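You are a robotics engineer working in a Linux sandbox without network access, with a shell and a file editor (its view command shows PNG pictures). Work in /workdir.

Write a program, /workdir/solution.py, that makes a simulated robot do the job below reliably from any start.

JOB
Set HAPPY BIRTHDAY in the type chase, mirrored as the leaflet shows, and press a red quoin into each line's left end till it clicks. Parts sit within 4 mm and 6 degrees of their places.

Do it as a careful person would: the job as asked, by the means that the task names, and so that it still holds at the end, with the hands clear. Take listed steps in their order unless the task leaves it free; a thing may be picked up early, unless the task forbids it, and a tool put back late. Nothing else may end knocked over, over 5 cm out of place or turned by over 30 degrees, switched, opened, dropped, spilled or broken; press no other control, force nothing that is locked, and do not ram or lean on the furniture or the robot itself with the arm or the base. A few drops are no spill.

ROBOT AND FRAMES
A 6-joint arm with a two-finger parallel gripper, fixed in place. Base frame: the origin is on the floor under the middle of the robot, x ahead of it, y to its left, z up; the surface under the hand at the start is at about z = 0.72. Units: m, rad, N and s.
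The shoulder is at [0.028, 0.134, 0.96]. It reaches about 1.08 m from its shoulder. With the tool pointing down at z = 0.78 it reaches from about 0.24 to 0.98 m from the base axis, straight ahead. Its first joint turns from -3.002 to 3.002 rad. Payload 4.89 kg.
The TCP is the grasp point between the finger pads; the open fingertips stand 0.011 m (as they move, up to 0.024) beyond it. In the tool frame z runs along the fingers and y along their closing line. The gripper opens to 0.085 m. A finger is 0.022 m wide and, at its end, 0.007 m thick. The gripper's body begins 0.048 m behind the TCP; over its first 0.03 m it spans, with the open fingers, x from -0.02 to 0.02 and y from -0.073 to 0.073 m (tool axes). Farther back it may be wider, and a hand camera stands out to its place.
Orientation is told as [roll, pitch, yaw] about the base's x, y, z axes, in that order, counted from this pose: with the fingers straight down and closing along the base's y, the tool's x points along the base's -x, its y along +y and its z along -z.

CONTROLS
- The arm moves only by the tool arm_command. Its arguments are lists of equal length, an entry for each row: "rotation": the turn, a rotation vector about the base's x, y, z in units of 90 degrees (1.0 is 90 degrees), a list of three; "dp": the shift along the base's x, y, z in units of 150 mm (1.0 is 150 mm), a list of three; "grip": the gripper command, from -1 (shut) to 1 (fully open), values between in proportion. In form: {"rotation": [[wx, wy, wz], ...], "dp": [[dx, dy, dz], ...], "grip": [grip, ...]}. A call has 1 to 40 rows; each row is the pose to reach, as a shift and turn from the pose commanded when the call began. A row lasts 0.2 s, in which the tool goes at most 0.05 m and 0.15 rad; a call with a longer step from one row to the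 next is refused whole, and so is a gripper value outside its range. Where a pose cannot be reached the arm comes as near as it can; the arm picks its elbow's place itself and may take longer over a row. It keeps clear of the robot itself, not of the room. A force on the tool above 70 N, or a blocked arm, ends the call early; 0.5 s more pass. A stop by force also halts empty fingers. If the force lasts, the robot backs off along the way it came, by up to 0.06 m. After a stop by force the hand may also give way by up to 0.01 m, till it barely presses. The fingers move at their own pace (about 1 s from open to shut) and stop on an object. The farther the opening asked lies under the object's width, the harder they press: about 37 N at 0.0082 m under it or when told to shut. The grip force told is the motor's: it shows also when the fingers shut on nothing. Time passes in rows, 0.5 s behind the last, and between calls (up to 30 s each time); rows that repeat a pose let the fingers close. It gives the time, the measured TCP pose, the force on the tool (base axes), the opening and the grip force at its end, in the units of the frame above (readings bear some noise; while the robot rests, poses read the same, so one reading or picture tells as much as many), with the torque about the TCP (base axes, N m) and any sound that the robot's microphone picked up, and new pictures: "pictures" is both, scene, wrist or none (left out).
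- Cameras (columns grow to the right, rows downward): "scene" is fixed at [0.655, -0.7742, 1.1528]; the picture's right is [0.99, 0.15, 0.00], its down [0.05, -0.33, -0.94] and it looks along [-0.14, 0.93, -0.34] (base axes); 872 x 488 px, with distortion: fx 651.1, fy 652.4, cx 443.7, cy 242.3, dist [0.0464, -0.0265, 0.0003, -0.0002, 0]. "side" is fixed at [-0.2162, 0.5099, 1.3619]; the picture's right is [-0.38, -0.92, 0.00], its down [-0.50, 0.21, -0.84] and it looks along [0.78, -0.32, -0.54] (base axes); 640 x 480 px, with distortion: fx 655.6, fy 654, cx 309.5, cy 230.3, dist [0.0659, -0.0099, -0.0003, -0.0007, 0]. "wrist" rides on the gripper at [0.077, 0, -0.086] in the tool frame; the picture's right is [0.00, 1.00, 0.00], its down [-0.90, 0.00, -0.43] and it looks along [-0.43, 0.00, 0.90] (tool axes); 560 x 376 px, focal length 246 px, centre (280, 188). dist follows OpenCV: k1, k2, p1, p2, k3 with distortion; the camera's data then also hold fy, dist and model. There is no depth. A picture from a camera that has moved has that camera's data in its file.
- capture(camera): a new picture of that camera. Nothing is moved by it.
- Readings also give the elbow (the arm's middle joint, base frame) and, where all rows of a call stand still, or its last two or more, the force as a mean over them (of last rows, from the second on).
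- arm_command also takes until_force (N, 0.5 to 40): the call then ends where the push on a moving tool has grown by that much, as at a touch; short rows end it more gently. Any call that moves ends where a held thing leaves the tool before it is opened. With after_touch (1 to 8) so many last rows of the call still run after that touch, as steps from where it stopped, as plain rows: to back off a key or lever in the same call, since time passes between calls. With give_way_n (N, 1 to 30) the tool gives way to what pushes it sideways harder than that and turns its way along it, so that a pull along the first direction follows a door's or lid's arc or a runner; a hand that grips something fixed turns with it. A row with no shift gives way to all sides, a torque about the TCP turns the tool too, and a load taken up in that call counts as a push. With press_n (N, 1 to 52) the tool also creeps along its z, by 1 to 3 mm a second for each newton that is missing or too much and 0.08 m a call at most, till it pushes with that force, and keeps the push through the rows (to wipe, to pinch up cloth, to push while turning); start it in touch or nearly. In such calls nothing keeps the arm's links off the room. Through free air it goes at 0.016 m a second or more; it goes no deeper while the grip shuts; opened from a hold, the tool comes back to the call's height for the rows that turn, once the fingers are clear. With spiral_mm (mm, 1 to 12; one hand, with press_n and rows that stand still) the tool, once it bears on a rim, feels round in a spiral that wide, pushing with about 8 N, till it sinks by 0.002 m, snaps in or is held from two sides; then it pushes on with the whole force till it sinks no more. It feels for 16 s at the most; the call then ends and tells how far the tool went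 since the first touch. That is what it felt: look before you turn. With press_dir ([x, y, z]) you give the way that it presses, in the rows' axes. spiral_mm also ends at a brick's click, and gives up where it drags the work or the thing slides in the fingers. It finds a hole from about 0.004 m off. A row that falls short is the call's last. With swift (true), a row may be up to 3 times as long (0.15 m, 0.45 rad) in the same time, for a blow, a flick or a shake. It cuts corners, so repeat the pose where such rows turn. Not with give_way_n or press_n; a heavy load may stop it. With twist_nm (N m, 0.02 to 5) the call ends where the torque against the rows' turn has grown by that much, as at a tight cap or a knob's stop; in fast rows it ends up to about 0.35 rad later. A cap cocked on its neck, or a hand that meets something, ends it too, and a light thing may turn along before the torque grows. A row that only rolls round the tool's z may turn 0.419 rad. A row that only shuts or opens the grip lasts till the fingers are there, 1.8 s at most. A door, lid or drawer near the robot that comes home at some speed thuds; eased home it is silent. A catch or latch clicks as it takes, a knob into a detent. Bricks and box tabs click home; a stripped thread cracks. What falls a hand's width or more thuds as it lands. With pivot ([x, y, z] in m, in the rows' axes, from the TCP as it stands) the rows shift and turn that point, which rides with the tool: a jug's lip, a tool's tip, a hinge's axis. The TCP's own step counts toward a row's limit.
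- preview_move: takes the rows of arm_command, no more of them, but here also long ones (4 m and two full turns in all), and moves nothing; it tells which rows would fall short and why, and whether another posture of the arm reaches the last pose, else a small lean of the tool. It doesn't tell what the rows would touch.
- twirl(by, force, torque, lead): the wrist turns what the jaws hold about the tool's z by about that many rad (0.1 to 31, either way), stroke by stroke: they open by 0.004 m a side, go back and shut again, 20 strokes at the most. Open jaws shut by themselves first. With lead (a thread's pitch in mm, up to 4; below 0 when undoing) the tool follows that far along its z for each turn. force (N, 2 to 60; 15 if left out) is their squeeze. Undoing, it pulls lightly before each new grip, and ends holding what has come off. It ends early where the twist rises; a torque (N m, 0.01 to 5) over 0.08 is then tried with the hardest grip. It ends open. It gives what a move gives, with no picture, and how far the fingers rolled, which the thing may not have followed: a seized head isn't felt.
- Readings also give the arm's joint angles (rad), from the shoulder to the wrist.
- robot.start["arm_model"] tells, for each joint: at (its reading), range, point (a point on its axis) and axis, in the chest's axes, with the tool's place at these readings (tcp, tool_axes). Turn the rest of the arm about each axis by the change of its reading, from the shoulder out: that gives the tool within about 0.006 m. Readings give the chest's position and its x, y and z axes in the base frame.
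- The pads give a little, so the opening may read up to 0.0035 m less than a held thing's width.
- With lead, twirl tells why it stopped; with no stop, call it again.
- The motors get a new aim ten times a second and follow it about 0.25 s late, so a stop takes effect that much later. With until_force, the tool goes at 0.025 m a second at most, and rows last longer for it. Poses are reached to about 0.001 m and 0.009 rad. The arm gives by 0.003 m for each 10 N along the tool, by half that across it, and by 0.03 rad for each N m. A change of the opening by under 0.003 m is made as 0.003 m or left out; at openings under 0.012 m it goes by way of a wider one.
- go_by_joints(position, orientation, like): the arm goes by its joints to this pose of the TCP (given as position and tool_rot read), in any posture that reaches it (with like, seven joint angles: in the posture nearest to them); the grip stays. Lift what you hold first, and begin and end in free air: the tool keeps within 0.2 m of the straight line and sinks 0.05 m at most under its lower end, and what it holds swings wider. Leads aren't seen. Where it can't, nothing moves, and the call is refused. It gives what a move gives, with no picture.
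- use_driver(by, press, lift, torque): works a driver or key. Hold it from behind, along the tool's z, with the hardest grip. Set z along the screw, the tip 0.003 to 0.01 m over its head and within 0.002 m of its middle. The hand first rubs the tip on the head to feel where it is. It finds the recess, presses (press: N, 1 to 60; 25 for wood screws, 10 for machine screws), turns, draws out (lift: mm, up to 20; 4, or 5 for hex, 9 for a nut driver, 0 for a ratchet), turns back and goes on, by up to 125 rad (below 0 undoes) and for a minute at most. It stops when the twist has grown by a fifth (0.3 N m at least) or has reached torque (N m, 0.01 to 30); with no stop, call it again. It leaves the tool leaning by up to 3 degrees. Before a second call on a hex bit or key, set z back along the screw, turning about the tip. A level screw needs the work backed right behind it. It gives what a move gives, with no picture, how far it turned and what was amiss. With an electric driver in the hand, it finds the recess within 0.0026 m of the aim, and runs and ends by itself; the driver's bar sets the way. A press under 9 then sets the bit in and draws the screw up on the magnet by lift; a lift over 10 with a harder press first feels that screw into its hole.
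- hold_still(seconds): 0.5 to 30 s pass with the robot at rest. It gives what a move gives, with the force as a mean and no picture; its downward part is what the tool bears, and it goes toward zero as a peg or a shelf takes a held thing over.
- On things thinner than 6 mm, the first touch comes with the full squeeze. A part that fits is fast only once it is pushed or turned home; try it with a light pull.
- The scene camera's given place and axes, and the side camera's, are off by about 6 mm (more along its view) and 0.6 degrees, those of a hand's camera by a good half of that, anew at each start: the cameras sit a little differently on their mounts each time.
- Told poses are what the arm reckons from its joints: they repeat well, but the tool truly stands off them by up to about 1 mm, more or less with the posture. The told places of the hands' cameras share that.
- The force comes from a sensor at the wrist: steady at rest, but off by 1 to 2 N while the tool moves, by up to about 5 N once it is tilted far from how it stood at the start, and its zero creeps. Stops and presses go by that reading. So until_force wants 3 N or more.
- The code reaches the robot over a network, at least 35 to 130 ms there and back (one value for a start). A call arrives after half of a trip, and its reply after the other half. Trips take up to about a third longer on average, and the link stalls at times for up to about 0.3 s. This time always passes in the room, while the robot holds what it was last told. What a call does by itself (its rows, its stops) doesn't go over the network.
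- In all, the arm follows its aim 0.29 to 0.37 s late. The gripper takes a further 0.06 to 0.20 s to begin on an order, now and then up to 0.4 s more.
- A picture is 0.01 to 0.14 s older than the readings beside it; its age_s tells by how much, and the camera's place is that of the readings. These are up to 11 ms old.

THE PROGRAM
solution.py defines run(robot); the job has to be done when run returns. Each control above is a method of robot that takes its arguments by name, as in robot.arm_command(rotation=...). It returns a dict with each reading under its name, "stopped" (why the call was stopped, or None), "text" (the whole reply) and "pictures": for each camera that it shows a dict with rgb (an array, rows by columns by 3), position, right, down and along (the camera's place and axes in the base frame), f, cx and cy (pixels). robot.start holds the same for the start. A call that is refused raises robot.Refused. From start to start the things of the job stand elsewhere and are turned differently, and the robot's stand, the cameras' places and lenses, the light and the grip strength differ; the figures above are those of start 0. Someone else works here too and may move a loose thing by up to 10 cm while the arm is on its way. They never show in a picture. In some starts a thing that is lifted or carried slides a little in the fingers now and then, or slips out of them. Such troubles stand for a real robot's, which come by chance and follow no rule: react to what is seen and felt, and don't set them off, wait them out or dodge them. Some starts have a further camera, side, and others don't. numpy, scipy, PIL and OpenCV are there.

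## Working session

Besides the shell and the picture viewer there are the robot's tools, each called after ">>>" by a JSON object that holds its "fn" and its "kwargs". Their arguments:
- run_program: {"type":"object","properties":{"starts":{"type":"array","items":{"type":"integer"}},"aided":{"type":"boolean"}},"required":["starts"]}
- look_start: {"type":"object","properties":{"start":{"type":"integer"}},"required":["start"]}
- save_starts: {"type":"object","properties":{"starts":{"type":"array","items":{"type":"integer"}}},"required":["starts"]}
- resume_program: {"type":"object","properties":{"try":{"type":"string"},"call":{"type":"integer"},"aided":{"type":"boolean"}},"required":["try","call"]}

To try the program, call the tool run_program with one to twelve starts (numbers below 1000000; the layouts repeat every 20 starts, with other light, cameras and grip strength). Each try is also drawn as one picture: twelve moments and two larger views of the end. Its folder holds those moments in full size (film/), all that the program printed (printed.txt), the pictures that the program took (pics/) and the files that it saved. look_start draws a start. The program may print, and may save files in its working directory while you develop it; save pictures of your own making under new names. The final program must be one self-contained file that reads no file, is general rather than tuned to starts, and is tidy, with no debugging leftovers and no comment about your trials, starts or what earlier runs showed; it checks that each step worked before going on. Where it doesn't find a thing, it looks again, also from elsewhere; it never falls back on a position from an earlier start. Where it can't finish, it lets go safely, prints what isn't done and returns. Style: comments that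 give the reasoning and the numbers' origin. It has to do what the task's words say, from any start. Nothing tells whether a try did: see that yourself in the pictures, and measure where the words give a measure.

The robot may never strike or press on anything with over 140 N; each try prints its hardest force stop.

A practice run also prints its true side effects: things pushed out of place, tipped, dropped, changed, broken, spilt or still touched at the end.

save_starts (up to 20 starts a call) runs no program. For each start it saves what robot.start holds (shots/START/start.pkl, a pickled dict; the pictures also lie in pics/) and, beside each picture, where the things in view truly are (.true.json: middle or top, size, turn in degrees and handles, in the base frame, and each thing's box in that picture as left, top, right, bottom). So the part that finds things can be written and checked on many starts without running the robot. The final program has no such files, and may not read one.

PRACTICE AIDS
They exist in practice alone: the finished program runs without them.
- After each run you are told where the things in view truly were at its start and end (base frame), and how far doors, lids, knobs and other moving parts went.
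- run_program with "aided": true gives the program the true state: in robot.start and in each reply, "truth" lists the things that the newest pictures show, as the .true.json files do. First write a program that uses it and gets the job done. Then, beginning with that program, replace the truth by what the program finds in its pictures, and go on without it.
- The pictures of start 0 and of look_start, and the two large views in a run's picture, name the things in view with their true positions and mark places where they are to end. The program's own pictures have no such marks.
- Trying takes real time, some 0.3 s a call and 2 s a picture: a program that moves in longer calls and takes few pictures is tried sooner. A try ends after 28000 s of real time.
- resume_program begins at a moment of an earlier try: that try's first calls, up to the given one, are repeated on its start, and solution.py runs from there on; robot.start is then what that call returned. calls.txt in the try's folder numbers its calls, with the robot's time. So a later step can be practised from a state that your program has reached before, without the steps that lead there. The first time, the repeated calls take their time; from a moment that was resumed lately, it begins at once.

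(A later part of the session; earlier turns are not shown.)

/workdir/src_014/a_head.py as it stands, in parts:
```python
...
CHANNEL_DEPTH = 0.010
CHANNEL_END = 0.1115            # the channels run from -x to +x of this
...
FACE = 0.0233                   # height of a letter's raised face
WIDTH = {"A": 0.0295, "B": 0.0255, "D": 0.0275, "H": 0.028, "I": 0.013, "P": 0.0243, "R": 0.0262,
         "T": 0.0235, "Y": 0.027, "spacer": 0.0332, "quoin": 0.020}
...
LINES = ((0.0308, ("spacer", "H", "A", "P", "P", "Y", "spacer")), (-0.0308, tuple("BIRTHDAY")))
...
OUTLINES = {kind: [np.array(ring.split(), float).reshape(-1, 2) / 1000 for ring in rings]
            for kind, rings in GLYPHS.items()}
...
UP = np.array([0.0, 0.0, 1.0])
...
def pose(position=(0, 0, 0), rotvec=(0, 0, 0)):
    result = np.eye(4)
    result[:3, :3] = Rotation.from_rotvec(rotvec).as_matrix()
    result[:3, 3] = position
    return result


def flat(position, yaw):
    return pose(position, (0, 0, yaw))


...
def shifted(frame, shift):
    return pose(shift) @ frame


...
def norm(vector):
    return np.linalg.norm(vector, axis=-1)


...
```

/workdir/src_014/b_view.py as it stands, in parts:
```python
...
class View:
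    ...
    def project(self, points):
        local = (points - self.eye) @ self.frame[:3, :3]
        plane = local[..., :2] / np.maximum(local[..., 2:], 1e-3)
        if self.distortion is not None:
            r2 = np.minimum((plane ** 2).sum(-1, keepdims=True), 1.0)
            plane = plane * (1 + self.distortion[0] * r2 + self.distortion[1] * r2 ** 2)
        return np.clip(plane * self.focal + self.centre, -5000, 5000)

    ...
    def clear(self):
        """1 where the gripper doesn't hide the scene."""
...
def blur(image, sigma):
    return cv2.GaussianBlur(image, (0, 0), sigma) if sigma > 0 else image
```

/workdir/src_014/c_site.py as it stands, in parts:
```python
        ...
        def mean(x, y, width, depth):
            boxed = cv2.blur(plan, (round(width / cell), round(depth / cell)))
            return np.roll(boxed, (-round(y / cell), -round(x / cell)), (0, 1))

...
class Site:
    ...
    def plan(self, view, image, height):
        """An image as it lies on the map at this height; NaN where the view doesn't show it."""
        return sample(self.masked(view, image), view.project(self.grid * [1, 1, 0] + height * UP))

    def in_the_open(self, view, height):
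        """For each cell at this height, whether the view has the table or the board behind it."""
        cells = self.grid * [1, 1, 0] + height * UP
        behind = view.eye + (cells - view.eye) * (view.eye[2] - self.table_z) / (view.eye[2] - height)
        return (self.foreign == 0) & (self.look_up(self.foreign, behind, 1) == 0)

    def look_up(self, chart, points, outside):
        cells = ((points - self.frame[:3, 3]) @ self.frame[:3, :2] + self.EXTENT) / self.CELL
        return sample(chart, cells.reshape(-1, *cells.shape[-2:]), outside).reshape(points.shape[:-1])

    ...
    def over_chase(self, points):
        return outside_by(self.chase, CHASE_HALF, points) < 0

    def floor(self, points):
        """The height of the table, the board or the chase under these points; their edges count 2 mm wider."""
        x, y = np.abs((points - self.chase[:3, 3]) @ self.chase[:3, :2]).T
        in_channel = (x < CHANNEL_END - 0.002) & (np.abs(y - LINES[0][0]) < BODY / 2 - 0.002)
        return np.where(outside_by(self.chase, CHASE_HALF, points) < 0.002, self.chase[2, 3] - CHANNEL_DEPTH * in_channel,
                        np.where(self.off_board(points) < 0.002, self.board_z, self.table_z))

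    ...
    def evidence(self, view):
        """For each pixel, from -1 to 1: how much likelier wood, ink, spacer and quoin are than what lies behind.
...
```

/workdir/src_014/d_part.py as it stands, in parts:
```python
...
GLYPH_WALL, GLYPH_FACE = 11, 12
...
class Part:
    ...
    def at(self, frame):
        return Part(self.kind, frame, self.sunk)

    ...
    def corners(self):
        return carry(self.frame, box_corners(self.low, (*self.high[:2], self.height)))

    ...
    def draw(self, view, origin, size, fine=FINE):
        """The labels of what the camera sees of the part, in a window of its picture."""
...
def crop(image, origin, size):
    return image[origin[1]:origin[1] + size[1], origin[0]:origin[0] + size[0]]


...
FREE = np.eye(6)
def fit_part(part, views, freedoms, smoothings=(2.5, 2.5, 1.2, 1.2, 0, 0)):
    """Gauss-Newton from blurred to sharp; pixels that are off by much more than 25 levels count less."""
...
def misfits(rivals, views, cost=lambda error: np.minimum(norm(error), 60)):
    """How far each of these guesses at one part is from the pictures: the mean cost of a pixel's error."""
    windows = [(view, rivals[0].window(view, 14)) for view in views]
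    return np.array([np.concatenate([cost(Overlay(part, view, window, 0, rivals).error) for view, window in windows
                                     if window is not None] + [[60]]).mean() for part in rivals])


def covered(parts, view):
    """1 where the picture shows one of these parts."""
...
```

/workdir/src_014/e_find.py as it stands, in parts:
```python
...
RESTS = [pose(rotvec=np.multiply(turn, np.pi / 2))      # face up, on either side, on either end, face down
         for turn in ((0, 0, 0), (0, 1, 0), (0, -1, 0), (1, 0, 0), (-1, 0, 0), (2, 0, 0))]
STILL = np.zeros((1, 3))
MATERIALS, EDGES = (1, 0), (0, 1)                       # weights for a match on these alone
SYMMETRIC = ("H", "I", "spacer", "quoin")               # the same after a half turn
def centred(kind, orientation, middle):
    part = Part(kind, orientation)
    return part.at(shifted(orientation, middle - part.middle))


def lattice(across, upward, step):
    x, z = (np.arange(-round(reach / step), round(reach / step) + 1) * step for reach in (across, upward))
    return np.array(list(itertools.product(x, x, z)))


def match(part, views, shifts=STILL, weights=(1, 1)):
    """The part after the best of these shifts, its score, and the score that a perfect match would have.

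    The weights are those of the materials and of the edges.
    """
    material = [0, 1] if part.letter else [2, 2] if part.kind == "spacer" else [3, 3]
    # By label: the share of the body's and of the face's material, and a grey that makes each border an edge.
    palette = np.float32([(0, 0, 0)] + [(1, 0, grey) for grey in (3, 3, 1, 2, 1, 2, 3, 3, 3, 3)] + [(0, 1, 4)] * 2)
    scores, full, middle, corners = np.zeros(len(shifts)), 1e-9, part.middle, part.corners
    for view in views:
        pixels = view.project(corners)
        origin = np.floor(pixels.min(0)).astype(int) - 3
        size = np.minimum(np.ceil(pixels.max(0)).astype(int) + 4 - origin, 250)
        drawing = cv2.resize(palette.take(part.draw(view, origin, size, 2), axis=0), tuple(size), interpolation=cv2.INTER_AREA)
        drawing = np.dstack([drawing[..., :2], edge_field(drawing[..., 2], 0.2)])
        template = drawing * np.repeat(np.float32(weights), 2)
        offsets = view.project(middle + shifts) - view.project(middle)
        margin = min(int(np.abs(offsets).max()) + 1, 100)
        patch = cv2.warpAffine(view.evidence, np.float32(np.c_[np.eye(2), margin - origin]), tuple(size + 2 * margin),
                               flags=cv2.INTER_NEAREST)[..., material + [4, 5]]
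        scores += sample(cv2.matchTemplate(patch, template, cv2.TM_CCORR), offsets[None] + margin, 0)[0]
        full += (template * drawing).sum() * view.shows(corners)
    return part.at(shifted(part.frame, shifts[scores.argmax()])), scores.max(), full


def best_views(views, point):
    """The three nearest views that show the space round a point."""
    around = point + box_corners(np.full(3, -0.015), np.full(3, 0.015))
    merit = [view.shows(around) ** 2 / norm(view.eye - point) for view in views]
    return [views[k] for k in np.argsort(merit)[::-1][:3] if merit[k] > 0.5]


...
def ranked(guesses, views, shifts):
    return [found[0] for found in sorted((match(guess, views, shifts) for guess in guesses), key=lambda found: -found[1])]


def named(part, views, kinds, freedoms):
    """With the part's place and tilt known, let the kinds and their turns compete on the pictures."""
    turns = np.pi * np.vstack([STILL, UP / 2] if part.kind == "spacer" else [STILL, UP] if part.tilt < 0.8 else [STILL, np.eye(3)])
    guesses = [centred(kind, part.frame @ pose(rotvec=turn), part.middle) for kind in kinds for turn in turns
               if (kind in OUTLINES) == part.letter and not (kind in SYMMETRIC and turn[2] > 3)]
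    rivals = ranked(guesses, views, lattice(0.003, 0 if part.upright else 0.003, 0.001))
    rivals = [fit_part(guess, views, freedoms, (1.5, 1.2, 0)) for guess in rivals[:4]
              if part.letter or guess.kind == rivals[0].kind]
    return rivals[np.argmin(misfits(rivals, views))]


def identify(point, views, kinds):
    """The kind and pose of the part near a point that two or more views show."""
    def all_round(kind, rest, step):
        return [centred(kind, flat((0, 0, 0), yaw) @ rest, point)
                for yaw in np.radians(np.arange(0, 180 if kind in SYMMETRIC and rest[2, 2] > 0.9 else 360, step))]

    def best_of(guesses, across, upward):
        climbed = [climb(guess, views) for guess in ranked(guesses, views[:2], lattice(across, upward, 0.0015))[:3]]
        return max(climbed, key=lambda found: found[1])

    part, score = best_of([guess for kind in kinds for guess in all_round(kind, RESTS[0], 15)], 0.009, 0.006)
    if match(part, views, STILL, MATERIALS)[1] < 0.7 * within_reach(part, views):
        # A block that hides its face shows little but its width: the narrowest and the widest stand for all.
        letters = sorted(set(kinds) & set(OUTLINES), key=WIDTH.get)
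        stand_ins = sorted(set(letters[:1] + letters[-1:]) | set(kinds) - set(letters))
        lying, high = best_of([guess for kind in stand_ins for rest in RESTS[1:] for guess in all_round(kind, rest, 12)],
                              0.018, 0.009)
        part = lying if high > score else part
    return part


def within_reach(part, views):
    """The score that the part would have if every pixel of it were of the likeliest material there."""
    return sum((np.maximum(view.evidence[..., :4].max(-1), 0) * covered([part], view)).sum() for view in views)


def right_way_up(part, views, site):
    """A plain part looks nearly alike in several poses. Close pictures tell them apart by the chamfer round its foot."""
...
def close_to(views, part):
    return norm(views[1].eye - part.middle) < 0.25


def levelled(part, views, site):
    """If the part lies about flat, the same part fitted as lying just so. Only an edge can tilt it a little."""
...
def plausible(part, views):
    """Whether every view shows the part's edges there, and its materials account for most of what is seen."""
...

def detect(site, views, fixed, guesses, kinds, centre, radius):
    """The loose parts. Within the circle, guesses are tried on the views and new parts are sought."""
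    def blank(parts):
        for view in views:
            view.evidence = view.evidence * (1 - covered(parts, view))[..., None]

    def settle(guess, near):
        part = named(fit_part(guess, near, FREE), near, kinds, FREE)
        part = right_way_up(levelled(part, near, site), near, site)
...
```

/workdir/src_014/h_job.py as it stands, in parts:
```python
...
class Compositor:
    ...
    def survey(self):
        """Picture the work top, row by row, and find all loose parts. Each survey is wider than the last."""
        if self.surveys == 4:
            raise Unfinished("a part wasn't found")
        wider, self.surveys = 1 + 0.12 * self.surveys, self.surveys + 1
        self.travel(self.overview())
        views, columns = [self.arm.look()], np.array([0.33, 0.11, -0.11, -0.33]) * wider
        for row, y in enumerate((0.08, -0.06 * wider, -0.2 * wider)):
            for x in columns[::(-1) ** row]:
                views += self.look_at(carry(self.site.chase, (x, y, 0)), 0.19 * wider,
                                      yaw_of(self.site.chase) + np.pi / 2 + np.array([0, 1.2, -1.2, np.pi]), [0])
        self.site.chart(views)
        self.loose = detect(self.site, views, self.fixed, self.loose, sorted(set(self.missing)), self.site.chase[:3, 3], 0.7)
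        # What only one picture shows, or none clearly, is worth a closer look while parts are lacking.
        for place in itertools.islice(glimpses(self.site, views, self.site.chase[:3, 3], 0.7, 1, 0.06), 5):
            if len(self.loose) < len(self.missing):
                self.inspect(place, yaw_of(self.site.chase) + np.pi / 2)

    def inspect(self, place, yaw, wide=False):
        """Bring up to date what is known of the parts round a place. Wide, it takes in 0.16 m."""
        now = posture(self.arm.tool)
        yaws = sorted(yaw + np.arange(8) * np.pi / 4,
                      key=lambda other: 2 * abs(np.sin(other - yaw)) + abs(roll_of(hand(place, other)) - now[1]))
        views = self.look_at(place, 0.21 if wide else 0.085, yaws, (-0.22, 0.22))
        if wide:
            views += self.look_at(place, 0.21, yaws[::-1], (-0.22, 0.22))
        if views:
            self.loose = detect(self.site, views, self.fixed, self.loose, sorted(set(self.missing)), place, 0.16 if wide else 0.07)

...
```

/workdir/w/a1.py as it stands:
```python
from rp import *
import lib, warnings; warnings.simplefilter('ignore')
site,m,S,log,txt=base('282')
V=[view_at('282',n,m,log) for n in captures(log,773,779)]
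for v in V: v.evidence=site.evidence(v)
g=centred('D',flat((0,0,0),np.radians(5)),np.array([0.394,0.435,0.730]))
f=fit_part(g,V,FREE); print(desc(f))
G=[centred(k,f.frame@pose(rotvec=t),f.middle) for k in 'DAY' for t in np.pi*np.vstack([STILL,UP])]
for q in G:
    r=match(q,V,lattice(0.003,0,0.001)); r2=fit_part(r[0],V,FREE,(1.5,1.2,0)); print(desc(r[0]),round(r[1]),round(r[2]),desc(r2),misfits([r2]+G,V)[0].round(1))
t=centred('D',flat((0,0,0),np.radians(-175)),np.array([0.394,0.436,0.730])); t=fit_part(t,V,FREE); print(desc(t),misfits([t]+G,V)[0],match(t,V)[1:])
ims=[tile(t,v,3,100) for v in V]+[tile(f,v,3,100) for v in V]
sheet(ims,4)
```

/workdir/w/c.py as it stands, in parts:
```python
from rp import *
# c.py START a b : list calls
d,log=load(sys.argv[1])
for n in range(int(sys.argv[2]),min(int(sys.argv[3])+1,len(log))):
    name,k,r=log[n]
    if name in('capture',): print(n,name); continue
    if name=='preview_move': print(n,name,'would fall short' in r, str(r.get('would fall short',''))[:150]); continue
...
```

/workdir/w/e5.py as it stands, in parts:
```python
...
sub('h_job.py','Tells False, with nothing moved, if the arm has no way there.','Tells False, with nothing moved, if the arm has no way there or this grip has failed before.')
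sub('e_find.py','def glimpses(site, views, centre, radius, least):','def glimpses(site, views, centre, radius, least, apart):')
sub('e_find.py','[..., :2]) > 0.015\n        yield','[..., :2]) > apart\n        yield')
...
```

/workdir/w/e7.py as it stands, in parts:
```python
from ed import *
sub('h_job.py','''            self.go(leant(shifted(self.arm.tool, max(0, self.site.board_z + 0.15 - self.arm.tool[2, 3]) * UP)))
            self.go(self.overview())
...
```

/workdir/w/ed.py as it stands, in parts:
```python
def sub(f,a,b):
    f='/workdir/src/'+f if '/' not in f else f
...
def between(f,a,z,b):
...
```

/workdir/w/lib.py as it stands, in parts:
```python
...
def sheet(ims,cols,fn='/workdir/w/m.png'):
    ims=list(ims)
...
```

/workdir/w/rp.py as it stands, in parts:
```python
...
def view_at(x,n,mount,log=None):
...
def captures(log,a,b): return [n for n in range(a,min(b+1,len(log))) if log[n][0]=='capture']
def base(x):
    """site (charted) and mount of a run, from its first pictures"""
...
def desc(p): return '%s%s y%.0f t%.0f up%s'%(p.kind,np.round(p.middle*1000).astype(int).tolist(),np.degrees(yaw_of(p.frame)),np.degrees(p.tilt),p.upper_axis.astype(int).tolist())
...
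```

```bash
cd /workdir/w && python a1.py
```

```text
D[393, 436, 733] y5 t1 up[0, 0, 1]
D[393, 436, 733] y5 t1 up[0, 0, 1] 3176 6264 D[393, 436, 733] y5 t1 up[0, 0, 1] 8.0
D[393, 436, 733] y-175 t1 up[0, 0, 1] 3138 6196 D[393, 436, 733] y-175 t1 up[0, 0, 1] 7.9
A[393, 436, 733] y5 t1 up[0, 0, 1] 3222 6588 A[394, 436, 732] y5 t7 up[0, 0, 1] 11.7
A[393, 436, 733] y-175 t1 up[0, 0, 1] 3220 6580 A[394, 436, 732] y-175 t7 up[0, 0, 1] 11.2
Y[393, 436, 733] y5 t1 up[0, 0, 1] 4081 6119 Y[393, 435, 733] y5 t1 up[0, 0, 1] 7.7
Y[393, 436, 733] y-175 t1 up[0, 0, 1] 4060 6120 Y[393, 435, 733] y-175 t1 up[0, 0, 1] 7.9
D[393, 436, 733] y-175 t1 up[0, 0, 1] 7.861269700807487 (np.float64(3159.724853515625), np.float32(6203.5044))
```

```bash
cd /workdir/w && cat > a2.py <<'E'
from rp import *
import warnings; warnings.simplefilter('ignore')
site,m,S,log,txt=base('282')
def raw(v,p,n=100,s=3):
    q=v.project(np.array(p)); o=np.clip((q-n/2).astype(int),0,v.size-n)
    return cv2.resize(crop(v.rgb,o,(n,n)),None,fx=s,fy=s,interpolation=cv2.INTER_CUBIC).clip(0,255).astype(np.uint8)
ims=[]
for a,b,p in ((723,728,(0.285,0.578,0.747)),(751,758,(0.309,0.441,0.738)),(773,779,(0.394,0.435,0.73))):
    V=[view_at('282',n,m,log) for n in captures(log,a,b)]; print(len(V))
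    ims+=[raw(v,p,110,3) for v in V]
sheet(ims,4)
E
python a2.py; python c.py 282 728 772
```

```text
2
2
2
728 capture
729 preview_move True row 6, 7, 8, 9, 10, 11 (row 6: joint 6 at its end (1 is at the shoulder); short by 0.003 m and 1.99 rad; another posture of the arm reaches the last p
730 preview_move True row 7, 8, 9, 10, 11, 12, 13 (row 7: joint 6 at its end (1 is at the shoulder); short by 0.003 m and 1.99 rad; another posture of the arm reaches the l
731 preview_move True row 6, 7, 8, 9, 10, 11 (row 6: joint 6 at its end (1 is at the shoulder); short by 0.003 m and 1.99 rad; another posture of the arm reaches the last p
732 preview_move True row 7, 8, 9, 10, 11, 12, 13 (row 7: joint 6 at its end (1 is at the shoulder); short by 0.003 m and 1.99 rad; another posture of the arm reaches the l
733 preview_move True row 6, 7, 8, 9, 10, 11 (row 6: joint 6 at its end (1 is at the shoulder); short by 0.003 m and 1.99 rad; another posture of the arm reaches the last p
734 preview_move True row 7, 8, 9, 10, 11, 12, 13 (row 7: joint 6 at its end (1 is at the shoulder); short by 0.003 m and 1.99 rad; another posture of the arm reaches the l
735 preview_move True row 6, 7, 8, 9, 10, 11 (row 6: joint 6 at its end (1 is at the shoulder); short by 0.003 m and 1.99 rad; another posture of the arm reaches the last p
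736 preview_move True row 7, 8, 9, 10, 11, 12, 13 (row 7: joint 6 at its end (1 is at the shoulder); short by 0.003 m and 1.99 rad; another posture of the arm reaches the l
737 preview_move False 
738 preview_move False 
739 16 dp [ 37.9   8.  -36.2] {} -> [286.8 553.9 799.9] [-0.   -0.66  1.67] F [-0.7 -0.4  1.8] w45.9 t985  
740 2 dp [  0.2   0.7 -15. ] {} -> [287.5 554.6 784.9] [-0.   -0.66  1.67] F [ 0.1 -0.7  2.1] w45.9 t986  
741 8 dp [ -2.1  14.7 -18.9] {'until_force': 6} -> [284.8 569.7 766.3] [-0.   -0.66  1.67] F [ 0.2 -0.6  1.6] w45.9 t989  
742 2 dp [0. 0. 0.] {} -> [284.8 569.6 766.4] [-0.   -0.66  1.67] F [ 0.3 -0.6  2. ] w27.7 t990  
743 5 dp [ 0.  0. 12.] {'until_force': 12} -> [284.6 569.3 777.9] [-0.   -0.66  1.67] F [ 0.1 -0.3  1.2] w27.7 t992  
744 preview_move False 
745 2 dp [ 0.   0.  28.2] {} -> [284.6 569.2 806.2] [-0.   -0.66  1.67] F [-0.6 -0.3  1.5] w27.7 t993  
746 13 dp [  23.4 -115.    -5.7] {} -> [308.5 454.8 801.4] [0.   0.91 1.68] F [ 0.3  0.2 -0.7] w27.7 t996  
747 2 dp [ -0.5  -0.6 -36.9] {} -> [308.  453.9 763.8] [0.   0.9  1.68] F [ 0.  -0.4 -0.4] w27.7 t998  
748 15 dp [  0.   0. -26.] {'until_force': 4} -> [307.7 453.9 750. ] [0.   0.9  1.68] F [ 0.3 -0.3  0.8] w27.7 t1000 stopped in row 10: the force on the tool changed by as much as was asked; the commanded pose now lies on the row's line, as far along as the tool got 
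749 2 dp [0. 0. 0.] {} -> [307.7 453.9 750. ] [0.   0.9  1.68] F [ 0.4 -0.5 -0.1] w45.6 t1002  
750 2 dp [ 0.  0. 40.] {} -> [307.8 454.1 790.4] [0.   0.9  1.68] F [ 0.5 -0.2 -1.1] w45.6 t1003  
751 preview_move False 
752 2 dp [0.  0.  5.9] {} -> [308.  454.1 795.6] [0.   0.9  1.68] F [ 0.3 -0.4 -0.8] w45.6 t1004  
753 20 dp [36.9 15.5 27.6] {} -> [344.9 469.2 823.3] [ 0.    0.   -0.12] F [-0.5  0.2  0.9] w45.6 t1009  
754 1 dp [0. 0. 0.] {} -> [344.8 469.1 823.3] [ 0.    0.   -0.12] F [-0.2  0.4  0.6] w45.6 t1010  
755 capture
756 preview_move False 
757 5 dp [  6.4 -59.2  -0.1] {} -> [351.  410.  823.6] [ 0.   -0.    0.32] F [-0.1  0.3  0.7] w45.6 t1011  
758 capture
759 preview_move False 
760 preview_move False 
761 18 dp [-45.5  68.4 -27.3] {} -> [306.  478.8 795.9] [0.01 0.91 1.67] F [ 0.2 -0.2 -0.8] w45.6 t1017  
762 2 dp [ -0.5  -0.4 -34.6] {} -> [305.5 478.1 761.1] [-0.    0.91  1.65] F [ 0.  -0.1 -0.3] w45.6 t1018  
763 7 dp [  1.6 -18.6 -14.6] {'until_force': 6} -> [307.  459.5 746.8] [-0.    0.91  1.65] F [ 0.1  0.3 -0.7] w45.6 t1020  
764 2 dp [0. 0. 0.] {} -> [307.  459.5 746.8] [-0.    0.91  1.65] F [-0.1  0.3 -0.3] w27.7 t1022  
765 5 dp [ 0.  0. 12.] {'until_force': 12} -> [306.9 459.5 758.4] [-0.    0.91  1.65] F [-0.2 -0.6 -1.1] w27.7 t1024  
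766 preview_move False 
767 2 dp [ 0.   0.  42.1] {} -> [306.9 459.5 801.3] [-0.    0.91  1.65] F [ 0.  -0.4 -0.8] w27.7 t1025  
768 13 dp [ 87.8 -32.4   1.4] {} -> [394.6 427.2 802.1] [ 0.   -0.66  1.65] F [-1.1 -0.1  2. ] w27.7 t1028  
769 2 dp [  0.1  -0.1 -35.4] {} -> [394.8 427.4 766.8] [ 0.   -0.67  1.66] F [-0.3 -0.4  2.6] w27.7 t1029  
770 15 dp [  0.   0. -26.] {'until_force': 4} -> [394.5 427.5 750.8] [ 0.   -0.67  1.66] F [-0.6  0.1  3.1] w27.7 t1032 stopped in row 11: the force on the tool changed by as much as was asked; the commanded pose now lies on the row's line, as far along as the tool got 
771 2 dp [0. 0. 0.] {} -> [394.5 427.4 750.8] [ 0.   -0.67  1.66] F [-0.7  0.   2.4] w45.6 t1034  
772 2 dp [ 0.  0. 40.] {} -> [394.6 427.3 791.1] [ 0.   -0.67  1.66] F [-1.1 -0.1  2.3] w45.6 t1035  
```

View /workdir/w/m.png

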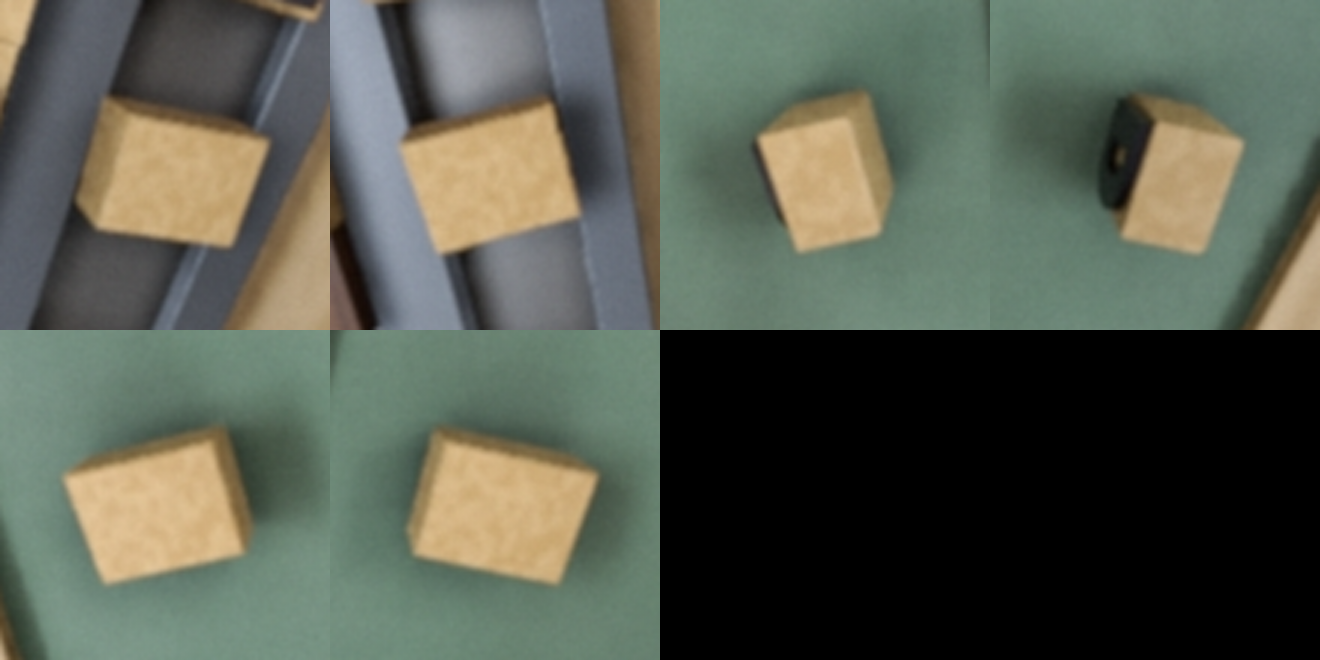

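```bash
cd /workdir/w && cat > a3.py <<'E'
from rp import *
import warnings; warnings.simplefilter('ignore')
site,m,S,log,txt=base('282')
def test(a,b,g,kinds):
    V=[view_at('282',n,m,log) for n in captures(log,a,b)]
    for v in V: v.evidence=site.evidence(v)
    f=fit_part(g,V,FREE); print('fit',desc(f))
    G=[centred(k,f.frame@pose(rotvec=t),f.middle) for k in kinds for t in np.pi*np.vstack([STILL,np.eye(3)])]
    R=sorted((match(q,V,lattice(0.003,0.003,0.001)) for q in G),key=lambda r:-r[1])
    F=[fit_part(r[0],V,FREE,(1.5,1.2,0)) for r in R]; M=misfits(F,V)
    for r,q,c in zip(R,F,M): print(desc(r[0]),round(r[1]),round(r[2]),'|',desc(q),np.round(q.frame[:3,2],1),c.round(1),np.round(match(q,V,STILL,MATERIALS)[1:]),np.round(match(q,V,STILL,EDGES)[1:]))
g=centred('D',flat((0,0,0),np.radians(6))@RESTS[3],np.array([0.310,0.436,0.738])); print(g.frame[:3,2])
test(751,758,g,'DAY')
test(773,779,centred('D',flat((0,0,0),np.radians(5)),np.array([0.394,0.435,0.730])),'DAY')
E
python a3.py
```

```text
[ 0.105 -0.995  0.   ]
fit D[311, 437, 734] y4 t88 up[0, 1, 0]
A[309, 440, 737] y-176 t92 up[0, 1, 0] 2719 4506 | A[309, 440, 738] y-174 t93 up[0, 1, 0] [-0.1  1.  -0. ] 13.7 [2406. 3736.] [ 673. 1068.]
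A[309, 440, 737] y4 t92 up[0, -1, 0] 2667 4544 | A[309, 440, 738] y5 t92 up[0, -1, 0] [-0.1  1.  -0. ] 13.7 [2331. 3761.] [ 665. 1084.]
Y[310, 440, 737] y4 t92 up[0, -1, 0] 2624 4164 | Y[309, 440, 738] y5 t93 up[0, -1, 0] [-0.1  1.  -0. ] 11.3 [2482. 3512.] [ 712. 1017.]
A[309, 440, 737] y-176 t88 up[0, -1, 0] 2582 4563 | A[309, 442, 737] y-175 t88 up[0, -1, 0] [ 0.1 -1.   0. ] 15.2 [2680. 3689.] [ 641. 1123.]
D[310, 440, 737] y4 t92 up[0, -1, 0] 2569 4329 | D[309, 440, 738] y5 t93 up[0, -1, 0] [-0.1  1.  -0. ] 10.3 [2384. 3651.] [ 774. 1065.]
D[310, 440, 737] y-176 t92 up[0, 1, 0] 2568 4320 | D[309, 440, 738] y-174 t93 up[0, 1, 0] [-0.1  1.  -0. ] 10.4 [2381. 3611.] [ 773. 1048.]
A[309, 440, 737] y4 t88 up[0, 1, 0] 2555 4510 | A[309, 442, 737] y6 t88 up[0, 1, 0] [ 0.1 -1.   0. ] 13.4 [2737. 3721.] [ 672. 1076.]
Y[310, 440, 737] y-176 t92 up[0, 1, 0] 2536 4183 | Y[309, 441, 738] y-175 t92 up[0, 1, 0] [-0.1  1.  -0. ] 11.4 [2409. 3507.] [ 704. 1056.]
Y[309, 440, 737] y4 t88 up[0, 1, 0] 2465 4213 | Y[309, 442, 737] y5 t88 up[0, 1, 0] [ 0.1 -1.   0. ] 11.8 [2743. 3485.] [ 700. 1089.]
D[310, 440, 737] y-176 t88 up[0, -1, 0] 2435 4325 | D[309, 442, 737] y-175 t89 up[0, -1, 0] [ 0.1 -1.   0. ] 11.4 [2759. 3581.] [ 756. 1065.]
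D[310, 440, 737] y4 t88 up[0, 1, 0] 2426 4346 | D[310, 442, 737] y5 t88 up[0, 1, 0] [ 0.1 -1.   0. ] 13.3 [2637. 3539.] [ 678. 1061.]
Y[310, 440, 737] y-176 t88 up[0, -1, 0] 2398 4171 | Y[309, 442, 738] y-175 t88 up[0, -1, 0] [ 0.1 -1.   0. ] 11.1 [2736. 3470.] [ 681. 1027.]
fit D[393, 436, 733] y5 t1 up[0, 0, 1]
D[393, 436, 735] y-175 t179 up[0, 0, -1] 5660 5810 | D[393, 436, 734] y-175 t179 up[0, 0, -1] [ 0. -0. -1.] 7.8 [4652. 4767.] [1093. 1126.]
D[393, 436, 735] y5 t179 up[0, 0, -1] 5659 5811 | D[393, 436, 734] y5 t180 up[0, 0, -1] [ 0. -0. -1.] 7.8 [4652. 4768.] [1092. 1126.]
Y[393, 436, 735] y-175 t179 up[0, 0, -1] 5626 5729 | Y[393, 436, 734] y-175 t180 up[0, 0, -1] [-0. -0. -1.] 8.0 [4639. 4696.] [1088. 1119.]
Y[393, 436, 735] y5 t179 up[0, 0, -1] 5625 5729 | Y[393, 436, 734] y5 t180 up[0, 0, -1] [-0. -0. -1.] 8.0 [4639. 4696.] [1086. 1118.]
A[393, 436, 735] y-175 t179 up[0, 0, -1] 5437 6151 | A[393, 436, 734] y-175 t179 up[0, 0, -1] [ 0. -0. -1.] 8.2 [4433. 5065.] [1004. 1159.]
A[393, 436, 735] y5 t179 up[0, 0, -1] 5435 6152 | A[393, 436, 734] y5 t179 up[0, 0, -1] [ 0. -0. -1.] 8.2 [4434. 5061.] [1002. 1158.]
Y[393, 436, 733] y5 t1 up[0, 0, 1] 4081 6119 | Y[393, 435, 733] y5 t1 up[0, 0, 1] [0. 0. 1.] 8.3 [2966. 4564.] [1124. 1529.]
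Y[393, 436, 733] y-175 t1 up[0, 0, 1] 4060 6120 | Y[393, 435, 733] y-175 t1 up[0, 0, 1] [0. 0. 1.] 8.5 [2954. 4566.] [1128. 1536.]
A[393, 436, 733] y5 t1 up[0, 0, 1] 3222 6588 | A[394, 436, 732] y5 t7 up[0, 0, 1] [-0.1  0.   1. ] 11.7 [1919. 5111.] [1037. 1623.]
A[393, 436, 733] y-175 t1 up[0, 0, 1] 3220 6580 | A[394, 436, 732] y-175 t7 up[0, 0, 1] [-0.1  0.   1. ] 11.2 [1908. 5107.] [1032. 1620.]
D[393, 436, 733] y5 t1 up[0, 0, 1] 3176 6264 | D[393, 436, 733] y5 t1 up[0, 0, 1] [-0.  0.  1.] 8.5 [1924. 4637.] [1256. 1625.]
D[393, 436, 733] y-175 t1 up[0, 0, 1] 3138 6196 | D[393, 436, 733] y-175 t1 up[0, 0, 1] [-0.  0.  1.] 8.4 [1950. 4639.] [1192. 1556.]
```

```bash
cd /workdir/w && for s in 281 287 289; do echo == $s; grep -v "track_chase\| slide \| seat " ../runs/015_start$s/dbg.txt | tail -22 | cut -c1-200; done
```

```text
== 281
845 1175s look_again ('A[411, 436, 729] yaw-147 tilt0', 'A[412, 436, 729] yaw-147 tilt0*')
852 1184s pick (True, 'A[412, 436, 729] yaw-147 tilt0', [0.0, 0.0, 35.1], 36.0)
855 1189s PRINT A: the part slipped out of the fingers
869 1202s inspect (3, 4)
875 1209s inspect (3, 4)
875 1209s look_again ('A[399, 503, 738] yaw-77 tilt0', 'A[399, 502, 738] yaw-77 tilt0*')
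882 1248s pick (True, 'A[399, 502, 738] yaw-77 tilt0', [0.0, 0.0, 35.1], 36.0)
894 1265s leave ('A', [2.3, 0.3], np.float64(0.3))
994 1298s inspect (2, 3)
994 1298s inspect (2, 3)
1010 1329s inspect (2, 3)
1010 1329s inspect (2, 3)
1010 1329s inspect (2, 3)
1010 1329s survey (2, ['quoin[205, 752, 738] yaw178 tilt0', 'quoin[628, 761, 738] yaw3 tilt0'])
1094 1394s inspect (2, 3)
1094 1394s inspect (2, 3)
1094 1394s inspect (2, 3)
1094 1394s inspect (2, 3)
1094 1394s inspect (2, 3)
1094 1394s survey (2, ['quoin[205, 752, 738] yaw178 tilt0', 'quoin[629, 761, 738] yaw2 tilt0'])
1094 1394s PRINT Not done: a part wasn't found. Still to be set: Y, quoin, quoin.
1095 1433s real 3479 cpu 688
== 287
1000 1168s PRINT A: moving it to a free spot first
1007 1178s pick (True, 'A[732, 665, 739] yaw0 tilt0*', [-12.4, 0.0, 30.8], 36.0)
1014 1187s put_down A[671, 512, 739] yaw0 tilt0
1020 1190s inspect (4, 4)
1020 1190s look_again ('A[671, 512, 739] yaw0 tilt0', 'A[672, 512, 739] yaw0 tilt0*')
1027 1200s pick (True, 'A[672, 512, 739] yaw0 tilt0', [0.0, 0.0, 35.1], 36.0)
1031 1206s PRINT A: the part slipped out of the fingers
1044 1217s inspect (3, 4)
1160 1303s inspect (3, 4)
1168 1337s inspect (3, 4)
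1168 1337s inspect (3, 4)
1174 1344s inspect (3, 4)
1180 1348s inspect (3, 4)
1180 1348s survey (3, ['quoin[643, 694, 739] yaw-1 tilt0', 'quoin[199, 622, 739] yaw158 tilt0*', 'Y[607, 386, 730] yaw-126 tilt0*'])
1279 1390s inspect (3, 4)
1285 1425s inspect (3, 4)
1291 1429s inspect (3, 4)
1297 1461s inspect (3, 4)
1303 1481s inspect (3, 4)
1303 1481s survey (3, ['quoin[644, 694, 739] yaw-2 tilt0', 'quoin[199, 622, 739] yaw158 tilt0*', 'Y[607, 386, 730] yaw-126 tilt0*'])
1303 1481s PRINT Not done: a part wasn't found. Still to be set: A, Y, quoin, quoin.
1304 1487s real 3507 cpu 625
== 289
540 646s put_down I[159, 461, 735] yaw-170 tilt90
546 649s inspect (8, 9)
546 649s look_again ('I[159, 461, 735] yaw-170 tilt90', 'I[160, 462, 735] yaw26 tilt90*')
546 649s PRINT I: moving it to a free spot first
553 660s pick (True, 'I[160, 462, 735] yaw26 tilt90*', [19.4, 0.0, 28.0], 36.0)
557 667s PRINT I: the part slipped out of the fingers
570 680s inspect (9, 9)
576 694s inspect (9, 9)
576 694s look_again ('R[164, 461, 730] yaw-66 tilt92', 'R[164, 461, 729] yaw170 tilt98*')
576 694s PRINT R: moving it to a free spot first
583 705s pick (True, 'R[164, 461, 729] yaw170 tilt98*', [29.2, 0.0, 10.0], 36.0)
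588 712s PRINT I: the work top wasn't felt under the part
593 720s PRINT I: the work top wasn't felt under the part
597 726s PRINT I: the work top wasn't felt under the part
601 732s PRINT I: the work top wasn't felt under the part
605 739s PRINT I: the work top wasn't felt under the part
609 745s PRINT I: the work top wasn't felt under the part
613 751s PRINT I: the work top wasn't felt under the part
617 758s PRINT I: the work top wasn't felt under the part
621 764s PRINT I: the work top wasn't felt under the part
621 764s PRINT Not done: I didn't succeed. Still to be set: I, R, T, H, D, A, Y, quoin, quoin.
624 768s real 2021 cpu 301
```

```bash
cd /workdir/w && cat > e1.py <<'E'
from ed import *
between('e_find.py','def named(','def identify(','''def resting(part, site):
    """Whether the part is where something bears it: the work top, or the type in the chase."""
    lowest, floors = part.corners[:, 2].min(), site.floor(part.corners)
    return floors.min() - 0.007 < lowest < floors.max() + 0.008 + FACE * site.over_chase(part.middle)


def named(part, views, kinds, site):
    """With the part's top and tilt known, let the kinds and their turns compete on the pictures."""
    turns = (0, np.pi / 2) if part.kind == "spacer" else (0, np.pi)
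    guesses = [centred(kind, part.frame @ flat((0, 0, 0), turn), part.middle) for kind in kinds for turn in turns
               if (kind in OUTLINES) == part.letter and not (kind in SYMMETRIC and turn == np.pi)]
    guesses = [guess.at(shifted(guess.frame, (part.corners[:, 2].max() - guess.corners[:, 2].max()) * UP))
               for guess in guesses]
    guesses = [guess for guess in guesses if resting(guess, site)] or guesses
    rivals = ranked(guesses, views, lattice(0.003, 0 if part.upright else 0.003, 0.001))
    rivals = [fit_part(guess, views, FREE, (1.5, 1.2, 0)) for guess in rivals[:4]
              if part.letter or guess.kind == rivals[0].kind]
    return rivals[np.argmin(misfits(rivals, views))]


def facing(part, views, kinds, site):
    """The letter, or the same turned over. A fit takes any colours, so it is the ink that tells where the face is."""
    def ink(guess):
        return match(guess, views, STILL, MATERIALS)[1]

    if not part.letter or part.upright and ink(part) > 0.7 * within_reach(part, views):
        return part
    over = centred(part.kind, part.frame @ RESTS[-1], part.middle)
    return max(part, named(over, views, kinds, site), key=ink)


''')
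between('e_find.py','def detect(',None,'''def discount(parts, view):
    """Take the colours that these parts explain out of the evidence. What lies on top of them remains."""
    drawn = np.zeros(view.evidence.shape[:2] + (4,), np.uint8)
    for part in parts:
        labels = part.draw(view, np.zeros(2), view.size, 1)
        body, face = materials_of(part)
        drawn[..., body] |= (labels > 0) & (labels < GLYPH_WALL)
        drawn[..., face] |= labels >= GLYPH_WALL
    explained = (view.evidence[..., :4] * cv2.dilate(drawn, np.ones((3, 3), np.uint8))).max(-1, keepdims=True)
    view.evidence[..., :4] = np.maximum(view.evidence[..., :4] - np.maximum(explained, 0), -1)


def detect(site, views, fixed, guesses, missing, centre, radius):
    """The loose parts. Within the circle, guesses are tried on the views and new parts are sought."""
    def blank(parts):
        for view in views:
            view.evidence = view.evidence * (1 - covered(parts, view))[..., None]

    def settle(guess, near):
        part = facing(named(fit_part(guess, near, FREE), near, kinds, site), near, kinds, site)
        part = right_way_up(levelled(part, near, site), near, site)
        part.seen_closely = close_to(near, part)
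        apart = (all(norm(part.middle - other.middle) > 0.014 for other in fixed)
                 and site.look_up(site.foreign, part.corners, 1).mean() < 0.6)
        return [part] if apart and resting(part, site) and plausible(part, near) else []

    def seek(points):
        for point in points:
            near = best_views(views, point)
            new = settle(identify(point, near, kinds), near) if len(near) > 1 else []
            found.extend(new)
            blank(new)

    kinds, found = sorted(set(missing)), []
    for view in views:
        view.evidence = site.evidence(view)
        discount(fixed, view)
    for guess in guesses:
        near = best_views(views, guess.middle)
        if len(near) < 2 or norm((guess.middle - centre)[:2]) > radius:
            found.append(guess)
        elif match(guess, near, lattice(0.004, 0, 0.002))[1] > 0:
            # A distant look that agrees with an earlier close one adds nothing to it.
            found += [guess if guess.seen_closely > part.seen_closely and norm(part.middle - guess.middle) < 0.003 else part
                      for part in settle(guess, near)]
    blank(found)
    if len(found) < len(missing):       # what has slipped over the chase may lie on the set type
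        seek(point for point in glimpses(site, views, centre, radius, site.chase[2, 3] + 0.025, 2, 0.015)
             if any(norm(point - part.middle) < 0.04 for part in fixed))
    blank(fixed)
    seek(glimpses(site, views, centre, radius, site.board_z + 0.01, 2, 0.015))
    return found


def glimpses(site, views, centre, radius, height, least, apart):
    """Points in the circle where evidence heaps up in at least so many views, the strongest at the time first."""
    wanted = norm((site.grid - centre)[..., :2]) < radius
    # The leaflet shows parts too, and the floor may have the colour of wood.
    opens = [site.in_the_open(view, height) for view in views]
    for _ in range(40):
        plans = [site.plan(view, np.maximum(view.evidence[..., :4].max(-1), 0), height) * open_ for view, open_ in zip(views, opens)]
        counts = np.isfinite(plans).sum(0)
        heap = blur((np.nansum(plans, 0) / np.maximum(counts, least)).astype(np.float32), 0.008 / site.CELL) * wanted * (counts >= least)
        if heap.max() < 0.1:        # a part heaps up 0.3 to 1, one that hides its face on the board 0.15
            return
        point = np.append(site.grid[np.unravel_index(heap.argmax(), heap.shape)][:2], height)
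        wanted &= norm((site.grid - point)[..., :2]) > apart
        yield point


''')
sub('e_find.py','''def match(part, views, shifts=STILL, weights=(1, 1)):''','''def materials_of(part):
    """The channels of the evidence that speak for its body and for its face."""
    return [0, 1] if part.letter else [2, 2] if part.kind == "spacer" else [3, 3]


def match(part, views, shifts=STILL, weights=(1, 1)):''')
sub('e_find.py','''    material = [0, 1] if part.letter else [2, 2] if part.kind == "spacer" else [3, 3]
''','')
sub('e_find.py','[..., material + [4, 5]]','[..., materials_of(part) + [4, 5]]')
sub('h_job.py','self.loose = detect(self.site, views, self.fixed, self.loose, sorted(set(self.missing)), self.site.chase[:3, 3], 0.7)','self.loose = detect(self.site, views, self.fixed, self.loose, self.missing, self.site.chase[:3, 3], 0.7)')
sub('h_job.py','glimpses(self.site, views, self.site.chase[:3, 3], 0.7, 1, 0.06)','glimpses(self.site, views, self.site.chase[:3, 3], 0.7, self.site.board_z + 0.01, 1, 0.06)')
sub('h_job.py','self.loose, sorted(set(self.missing)), place,','self.loose, self.missing, place,')
E
python e1.py
cat > st.py <<'E'
"""state of a logged run at a call number: set parts, and what is missing"""
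from rp import *
import re, warnings; warnings.simplefilter('ignore')
def state(site,txt,n):
    lines=[[],[]]; locked=[]; chase=site.chase.copy()
    for l in txt:
        w=l.split()
        if not w[0].isdigit() or int(w[0])>n: break
        if w[2]=='track_chase':
            c,yaw=re.match(r'\((\[.*?\]), np.float64\((.*?)\)',l.split('track_chase ')[1]).groups(); chase=flat(np.append(np.array(eval(c))/1000,chase[2,3]),np.radians(float(yaw)))
        if w[2]=='leave':
            k,d,a=eval(l.split('leave ')[1])
            if k=='quoin': continue
            i=0 if len(lines[0])<7 else 1; L=lines[i]; end=L[-1].frame[0,3]-L[-1].width/2 if L else CHANNEL_END
            L.append(Part(k,flat((end-WIDTH[k]/2+d[0]/1000,LINES[i][0]+d[1]/1000,-CHANNEL_DEPTH),np.radians(a)),CHANNEL_DEPTH))
        if w[2]=='set_quoin': locked.append(Part('quoin',flat((-CHANNEL_END+0.01,LINES[len(locked)][0],-CHANNEL_DEPTH),0),CHANNEL_DEPTH))
    site.chase=chase
    missing=[k for (_,ks),L in zip(LINES,lines) for k in ks[len(L):]]+['quoin']*(2-len(locked))
    return [p.at(chase@p.frame) for p in locked+lines[0]+lines[1]],missing
E
grep -n "slipped" -A2 ../runs/015_start281/dbg.txt | cut -c1-150
```

```text
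24:132 188s PRINT A: the part slipped out of the fingers
25-146 203s inspect (14, 15)
26-152 226s inspect (14, 15)
--
47:242 342s PRINT P: the part slipped out of the fingers
48-255 354s inspect (13, 14)
49-261 382s inspect (13, 14)
--
78:362 526s PRINT Y: the part slipped out of the fingers
79-400 547s inspect (10, 12)
80-406 571s inspect (10, 12)
--
91:443 624s PRINT spacer: the part slipped out of the fingers
92-456 637s inspect (9, 11)
93-462 645s inspect (9, 11)
--
96:473 662s PRINT spacer: the part slipped out of the fingers
97-486 674s inspect (9, 11)
98-492 691s inspect (9, 11)
--
101:503 711s PRINT spacer: the part slipped out of the fingers
102-517 726s inspect (9, 11)
103-523 734s inspect (9, 11)
--
182:855 1189s PRINT A: the part slipped out of the fingers
183-869 1202s inspect (3, 4)
184-875 1209s inspect (3, 4)
```

```bash
cd /workdir/w && cat > b1.py <<'E'
from st import *
import lib
ident=identify; calls=[]
def spy(point,near,kinds):
    r=ident(point,near,kinds); calls.append((point,r)); return r
lib.identify=spy
for x in sys.argv[1:]:
    site,m,S,log,txt=base(x)
    for i,l in enumerate(txt):
        if 'slipped' not in l: continue
        a=int(l.split()[0]); b=int(txt[i+1].split()[0])
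        if 'inspect' not in txt[i+1]: continue
        fixed,missing=state(site,txt,a)
        k=max(j for j in range(a+1) if 'position' in log[j][2]); place=np.append(log[k][2]['position'][:2],site.board_z+0.01)
        if not fixed or min(norm((place-p.middle)[:2]) for p in fixed)>0.14: continue
        V=[view_at(x,n,m,log) for n in captures(log,a+1,b)]; calls.clear(); t=time.time()
        P=detect(site,V,fixed,[],missing,place,0.16)
        print(x,a,l.split()[3],len(V),'%.0fs'%(time.time()-t),'on-type tries',sum(p[2]>0.76 for p,_ in calls),'others',sum(p[2]<0.76 for p,_ in calls),[desc(p) for p in P if site.over_chase(p.middle)],flush=True)
E
(python b1.py 015_start281 015_start282 015_start280 015_start283 015_start284 > b1a.txt 2>&1 &) ; ls ../runs | grep 015; timeout 560 python b1.py 015_start287 015_start286 015_start289 015_start292 015_start293; cat b1a.txt
```

```text
015_start280
015_start281
015_start282
015_start283
015_start284
015_start286
015_start287
015_start289
015_start292
015_start293
015_start287 101 H: 4 24s on-type tries 0 others 5 []
015_start287 275 Y: 4 9s on-type tries 1 others 1 []
015_start287 330 spacer: 4 3s on-type tries 0 others 1 []
015_start287 360 spacer: 4 3s on-type tries 0 others 1 []
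015_start287 390 spacer: 4 3s on-type tries 0 others 1 []
015_start287 481 I: 4 20s on-type tries 0 others 5 []
015_start287 569 I: 4 10s on-type tries 0 others 3 []
015_start287 821 D: 4 5s on-type tries 0 others 1 []
015_start287 1031 A: 4 5s on-type tries 1 others 0 ['A[531, 522, 768] y1 t1 up[0, 0, 1]']
015_start286 401 Y: 4 18s on-type tries 2 others 3 ['D[481, 580, 759] y70 t92 up[0, 1, 0]']
015_start286 558 I: 4 16s on-type tries 0 others 5 []
015_start286 968 quoin: 4 2s on-type tries 0 others 1 []
015_start286 998 quoin: 4 2s on-type tries 0 others 1 []
015_start286 1028 quoin: 4 2s on-type tries 0 others 1 []
015_start286 1102 quoin: 4 4s on-type tries 1 others 1 []
015_start289 326 A: 4 15s on-type tries 0 others 5 []
015_start289 557 I: 4 13s on-type tries 0 others 4 []
015_start292 205 H: 4 35s on-type tries 0 others 8 ['I[510, 480, 758] y-165 t97 up[1, 0, 0]']
015_start292 295 A: 4 21s on-type tries 0 others 7 []
015_start292 420 P: 4 17s on-type tries 0 others 4 ['P[350, 563, 754] y15 t0 up[0, 0, 1]']
015_start292 546 spacer: 4 8s on-type tries 0 others 2 []
015_start292 660 R: 4 15s on-type tries 0 others 5 []
015_start292 978 D: 4 13s on-type tries 1 others 2 []
015_start292 1194 quoin: 4 1s on-type tries 0 others 0 []
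015_start292 1225 quoin: 4 2s on-type tries 0 others 1 []
015_start292 1255 quoin: 4 2s on-type tries 0 others 1 []
015_start293 133 H: 4 89s on-type tries 0 others 20 []
015_start293 212 A: 4 51s on-type tries 0 others 11 []
015_start293 386 P: 4 20s on-type tries 0 others 5 []
015_start293 658 spacer: 4 7s on-type tries 1 others 1 ['spacer[255, 716, 753] y163 t0 up[0, 0, 1]']
015_start293 687 spacer: 4 12s on-type tries 0 others 3 []
015_start293 857 R: 4 15s on-type tries 0 others 5 []
015_start293 1098 Y: 4 1s on-type tries 0 others 0 []
015_start293 1238 quoin: 4 2s on-type tries 0 others 1 []
015_start293 1268 quoin: 4 2s on-type tries 0 others 1 []
015_start281 132 A: 4 14s on-type tries 0 others 3 []
015_start281 242 P: 4 19s on-type tries 0 others 4 []
015_start281 362 Y: 4 5s on-type tries 1 others 1 ['Y[494, 635, 768] y-1 t1 up[0, 0, 1]']
015_start281 443 spacer: 4 7s on-type tries 1 others 2 ['Y[494, 635, 768] y-1 t0 up[0, 0, 1]']
015_start281 473 spacer: 4 7s on-type tries 1 others 2 ['Y[495, 636, 767] y-1 t1 up[0, 0, 1]']
015_start281 503 spacer: 4 8s on-type tries 1 others 3 ['Y[494, 636, 767] y-1 t1 up[0, 0, 1]']
015_start281 855 A: 4 7s on-type tries 2 others 1 ['Y[495, 636, 767] y-0 t2 up[0, 0, 1]']
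015_start282 327 A: 4 19s on-type tries 0 others 4 []
015_start282 568 R: 4 11s on-type tries 0 others 3 []
015_start282 701 D: 4 30s on-type tries 2 others 5 ['D[285, 579, 752] y-176 t168 up[0, 0, -1]']
015_start280 311 A: 4 12s on-type tries 0 others 2 []
015_start280 552 R: 4 13s on-type tries 0 others 3 []
015_start280 737 Y: 4 5s on-type tries 0 others 2 []
015_start283 101 H: 4 30s on-type tries 0 others 6 []
015_start283 224 P: 4 16s on-type tries 1 others 3 []
015_start283 367 spacer: 4 9s on-type tries 0 others 2 []
015_start283 422 spacer: 4 9s on-type tries 0 others 2 []
015_start283 452 spacer: 4 11s on-type tries 0 others 3 []
015_start283 541 B: 4 15s on-type tries 0 others 6 []
015_start283 747 Y: 4 4s on-type tries 0 others 1 []
015_start283 823 quoin: 4 3s on-type tries 0 others 2 []
015_start283 853 quoin: 4 3s on-type tries 1 others 1 []
015_start283 883 quoin: 4 3s on-type tries 1 others 1 []
015_start284 246 H: 4 21s on-type tries 0 others 5 []
015_start284 417 Y: 4 8s on-type tries 1 others 1 []
015_start284 642 R: 4 19s on-type tries 0 others 6 []
015_start284 726 T: 4 12s on-type tries 0 others 3 []
015_start284 843 D: 4 1s on-type tries 0 others 0 []
015_start284 981 A: 4 5s on-type tries 0 others 1 []
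015_start284 1143 quoin: 4 3s on-type tries 1 others 1 []
015_start284 1174 quoin: 4 2s on-type tries 0 others 1 []
015_start284 1205 quoin: 4 2s on-type tries 0 others 1 []
```

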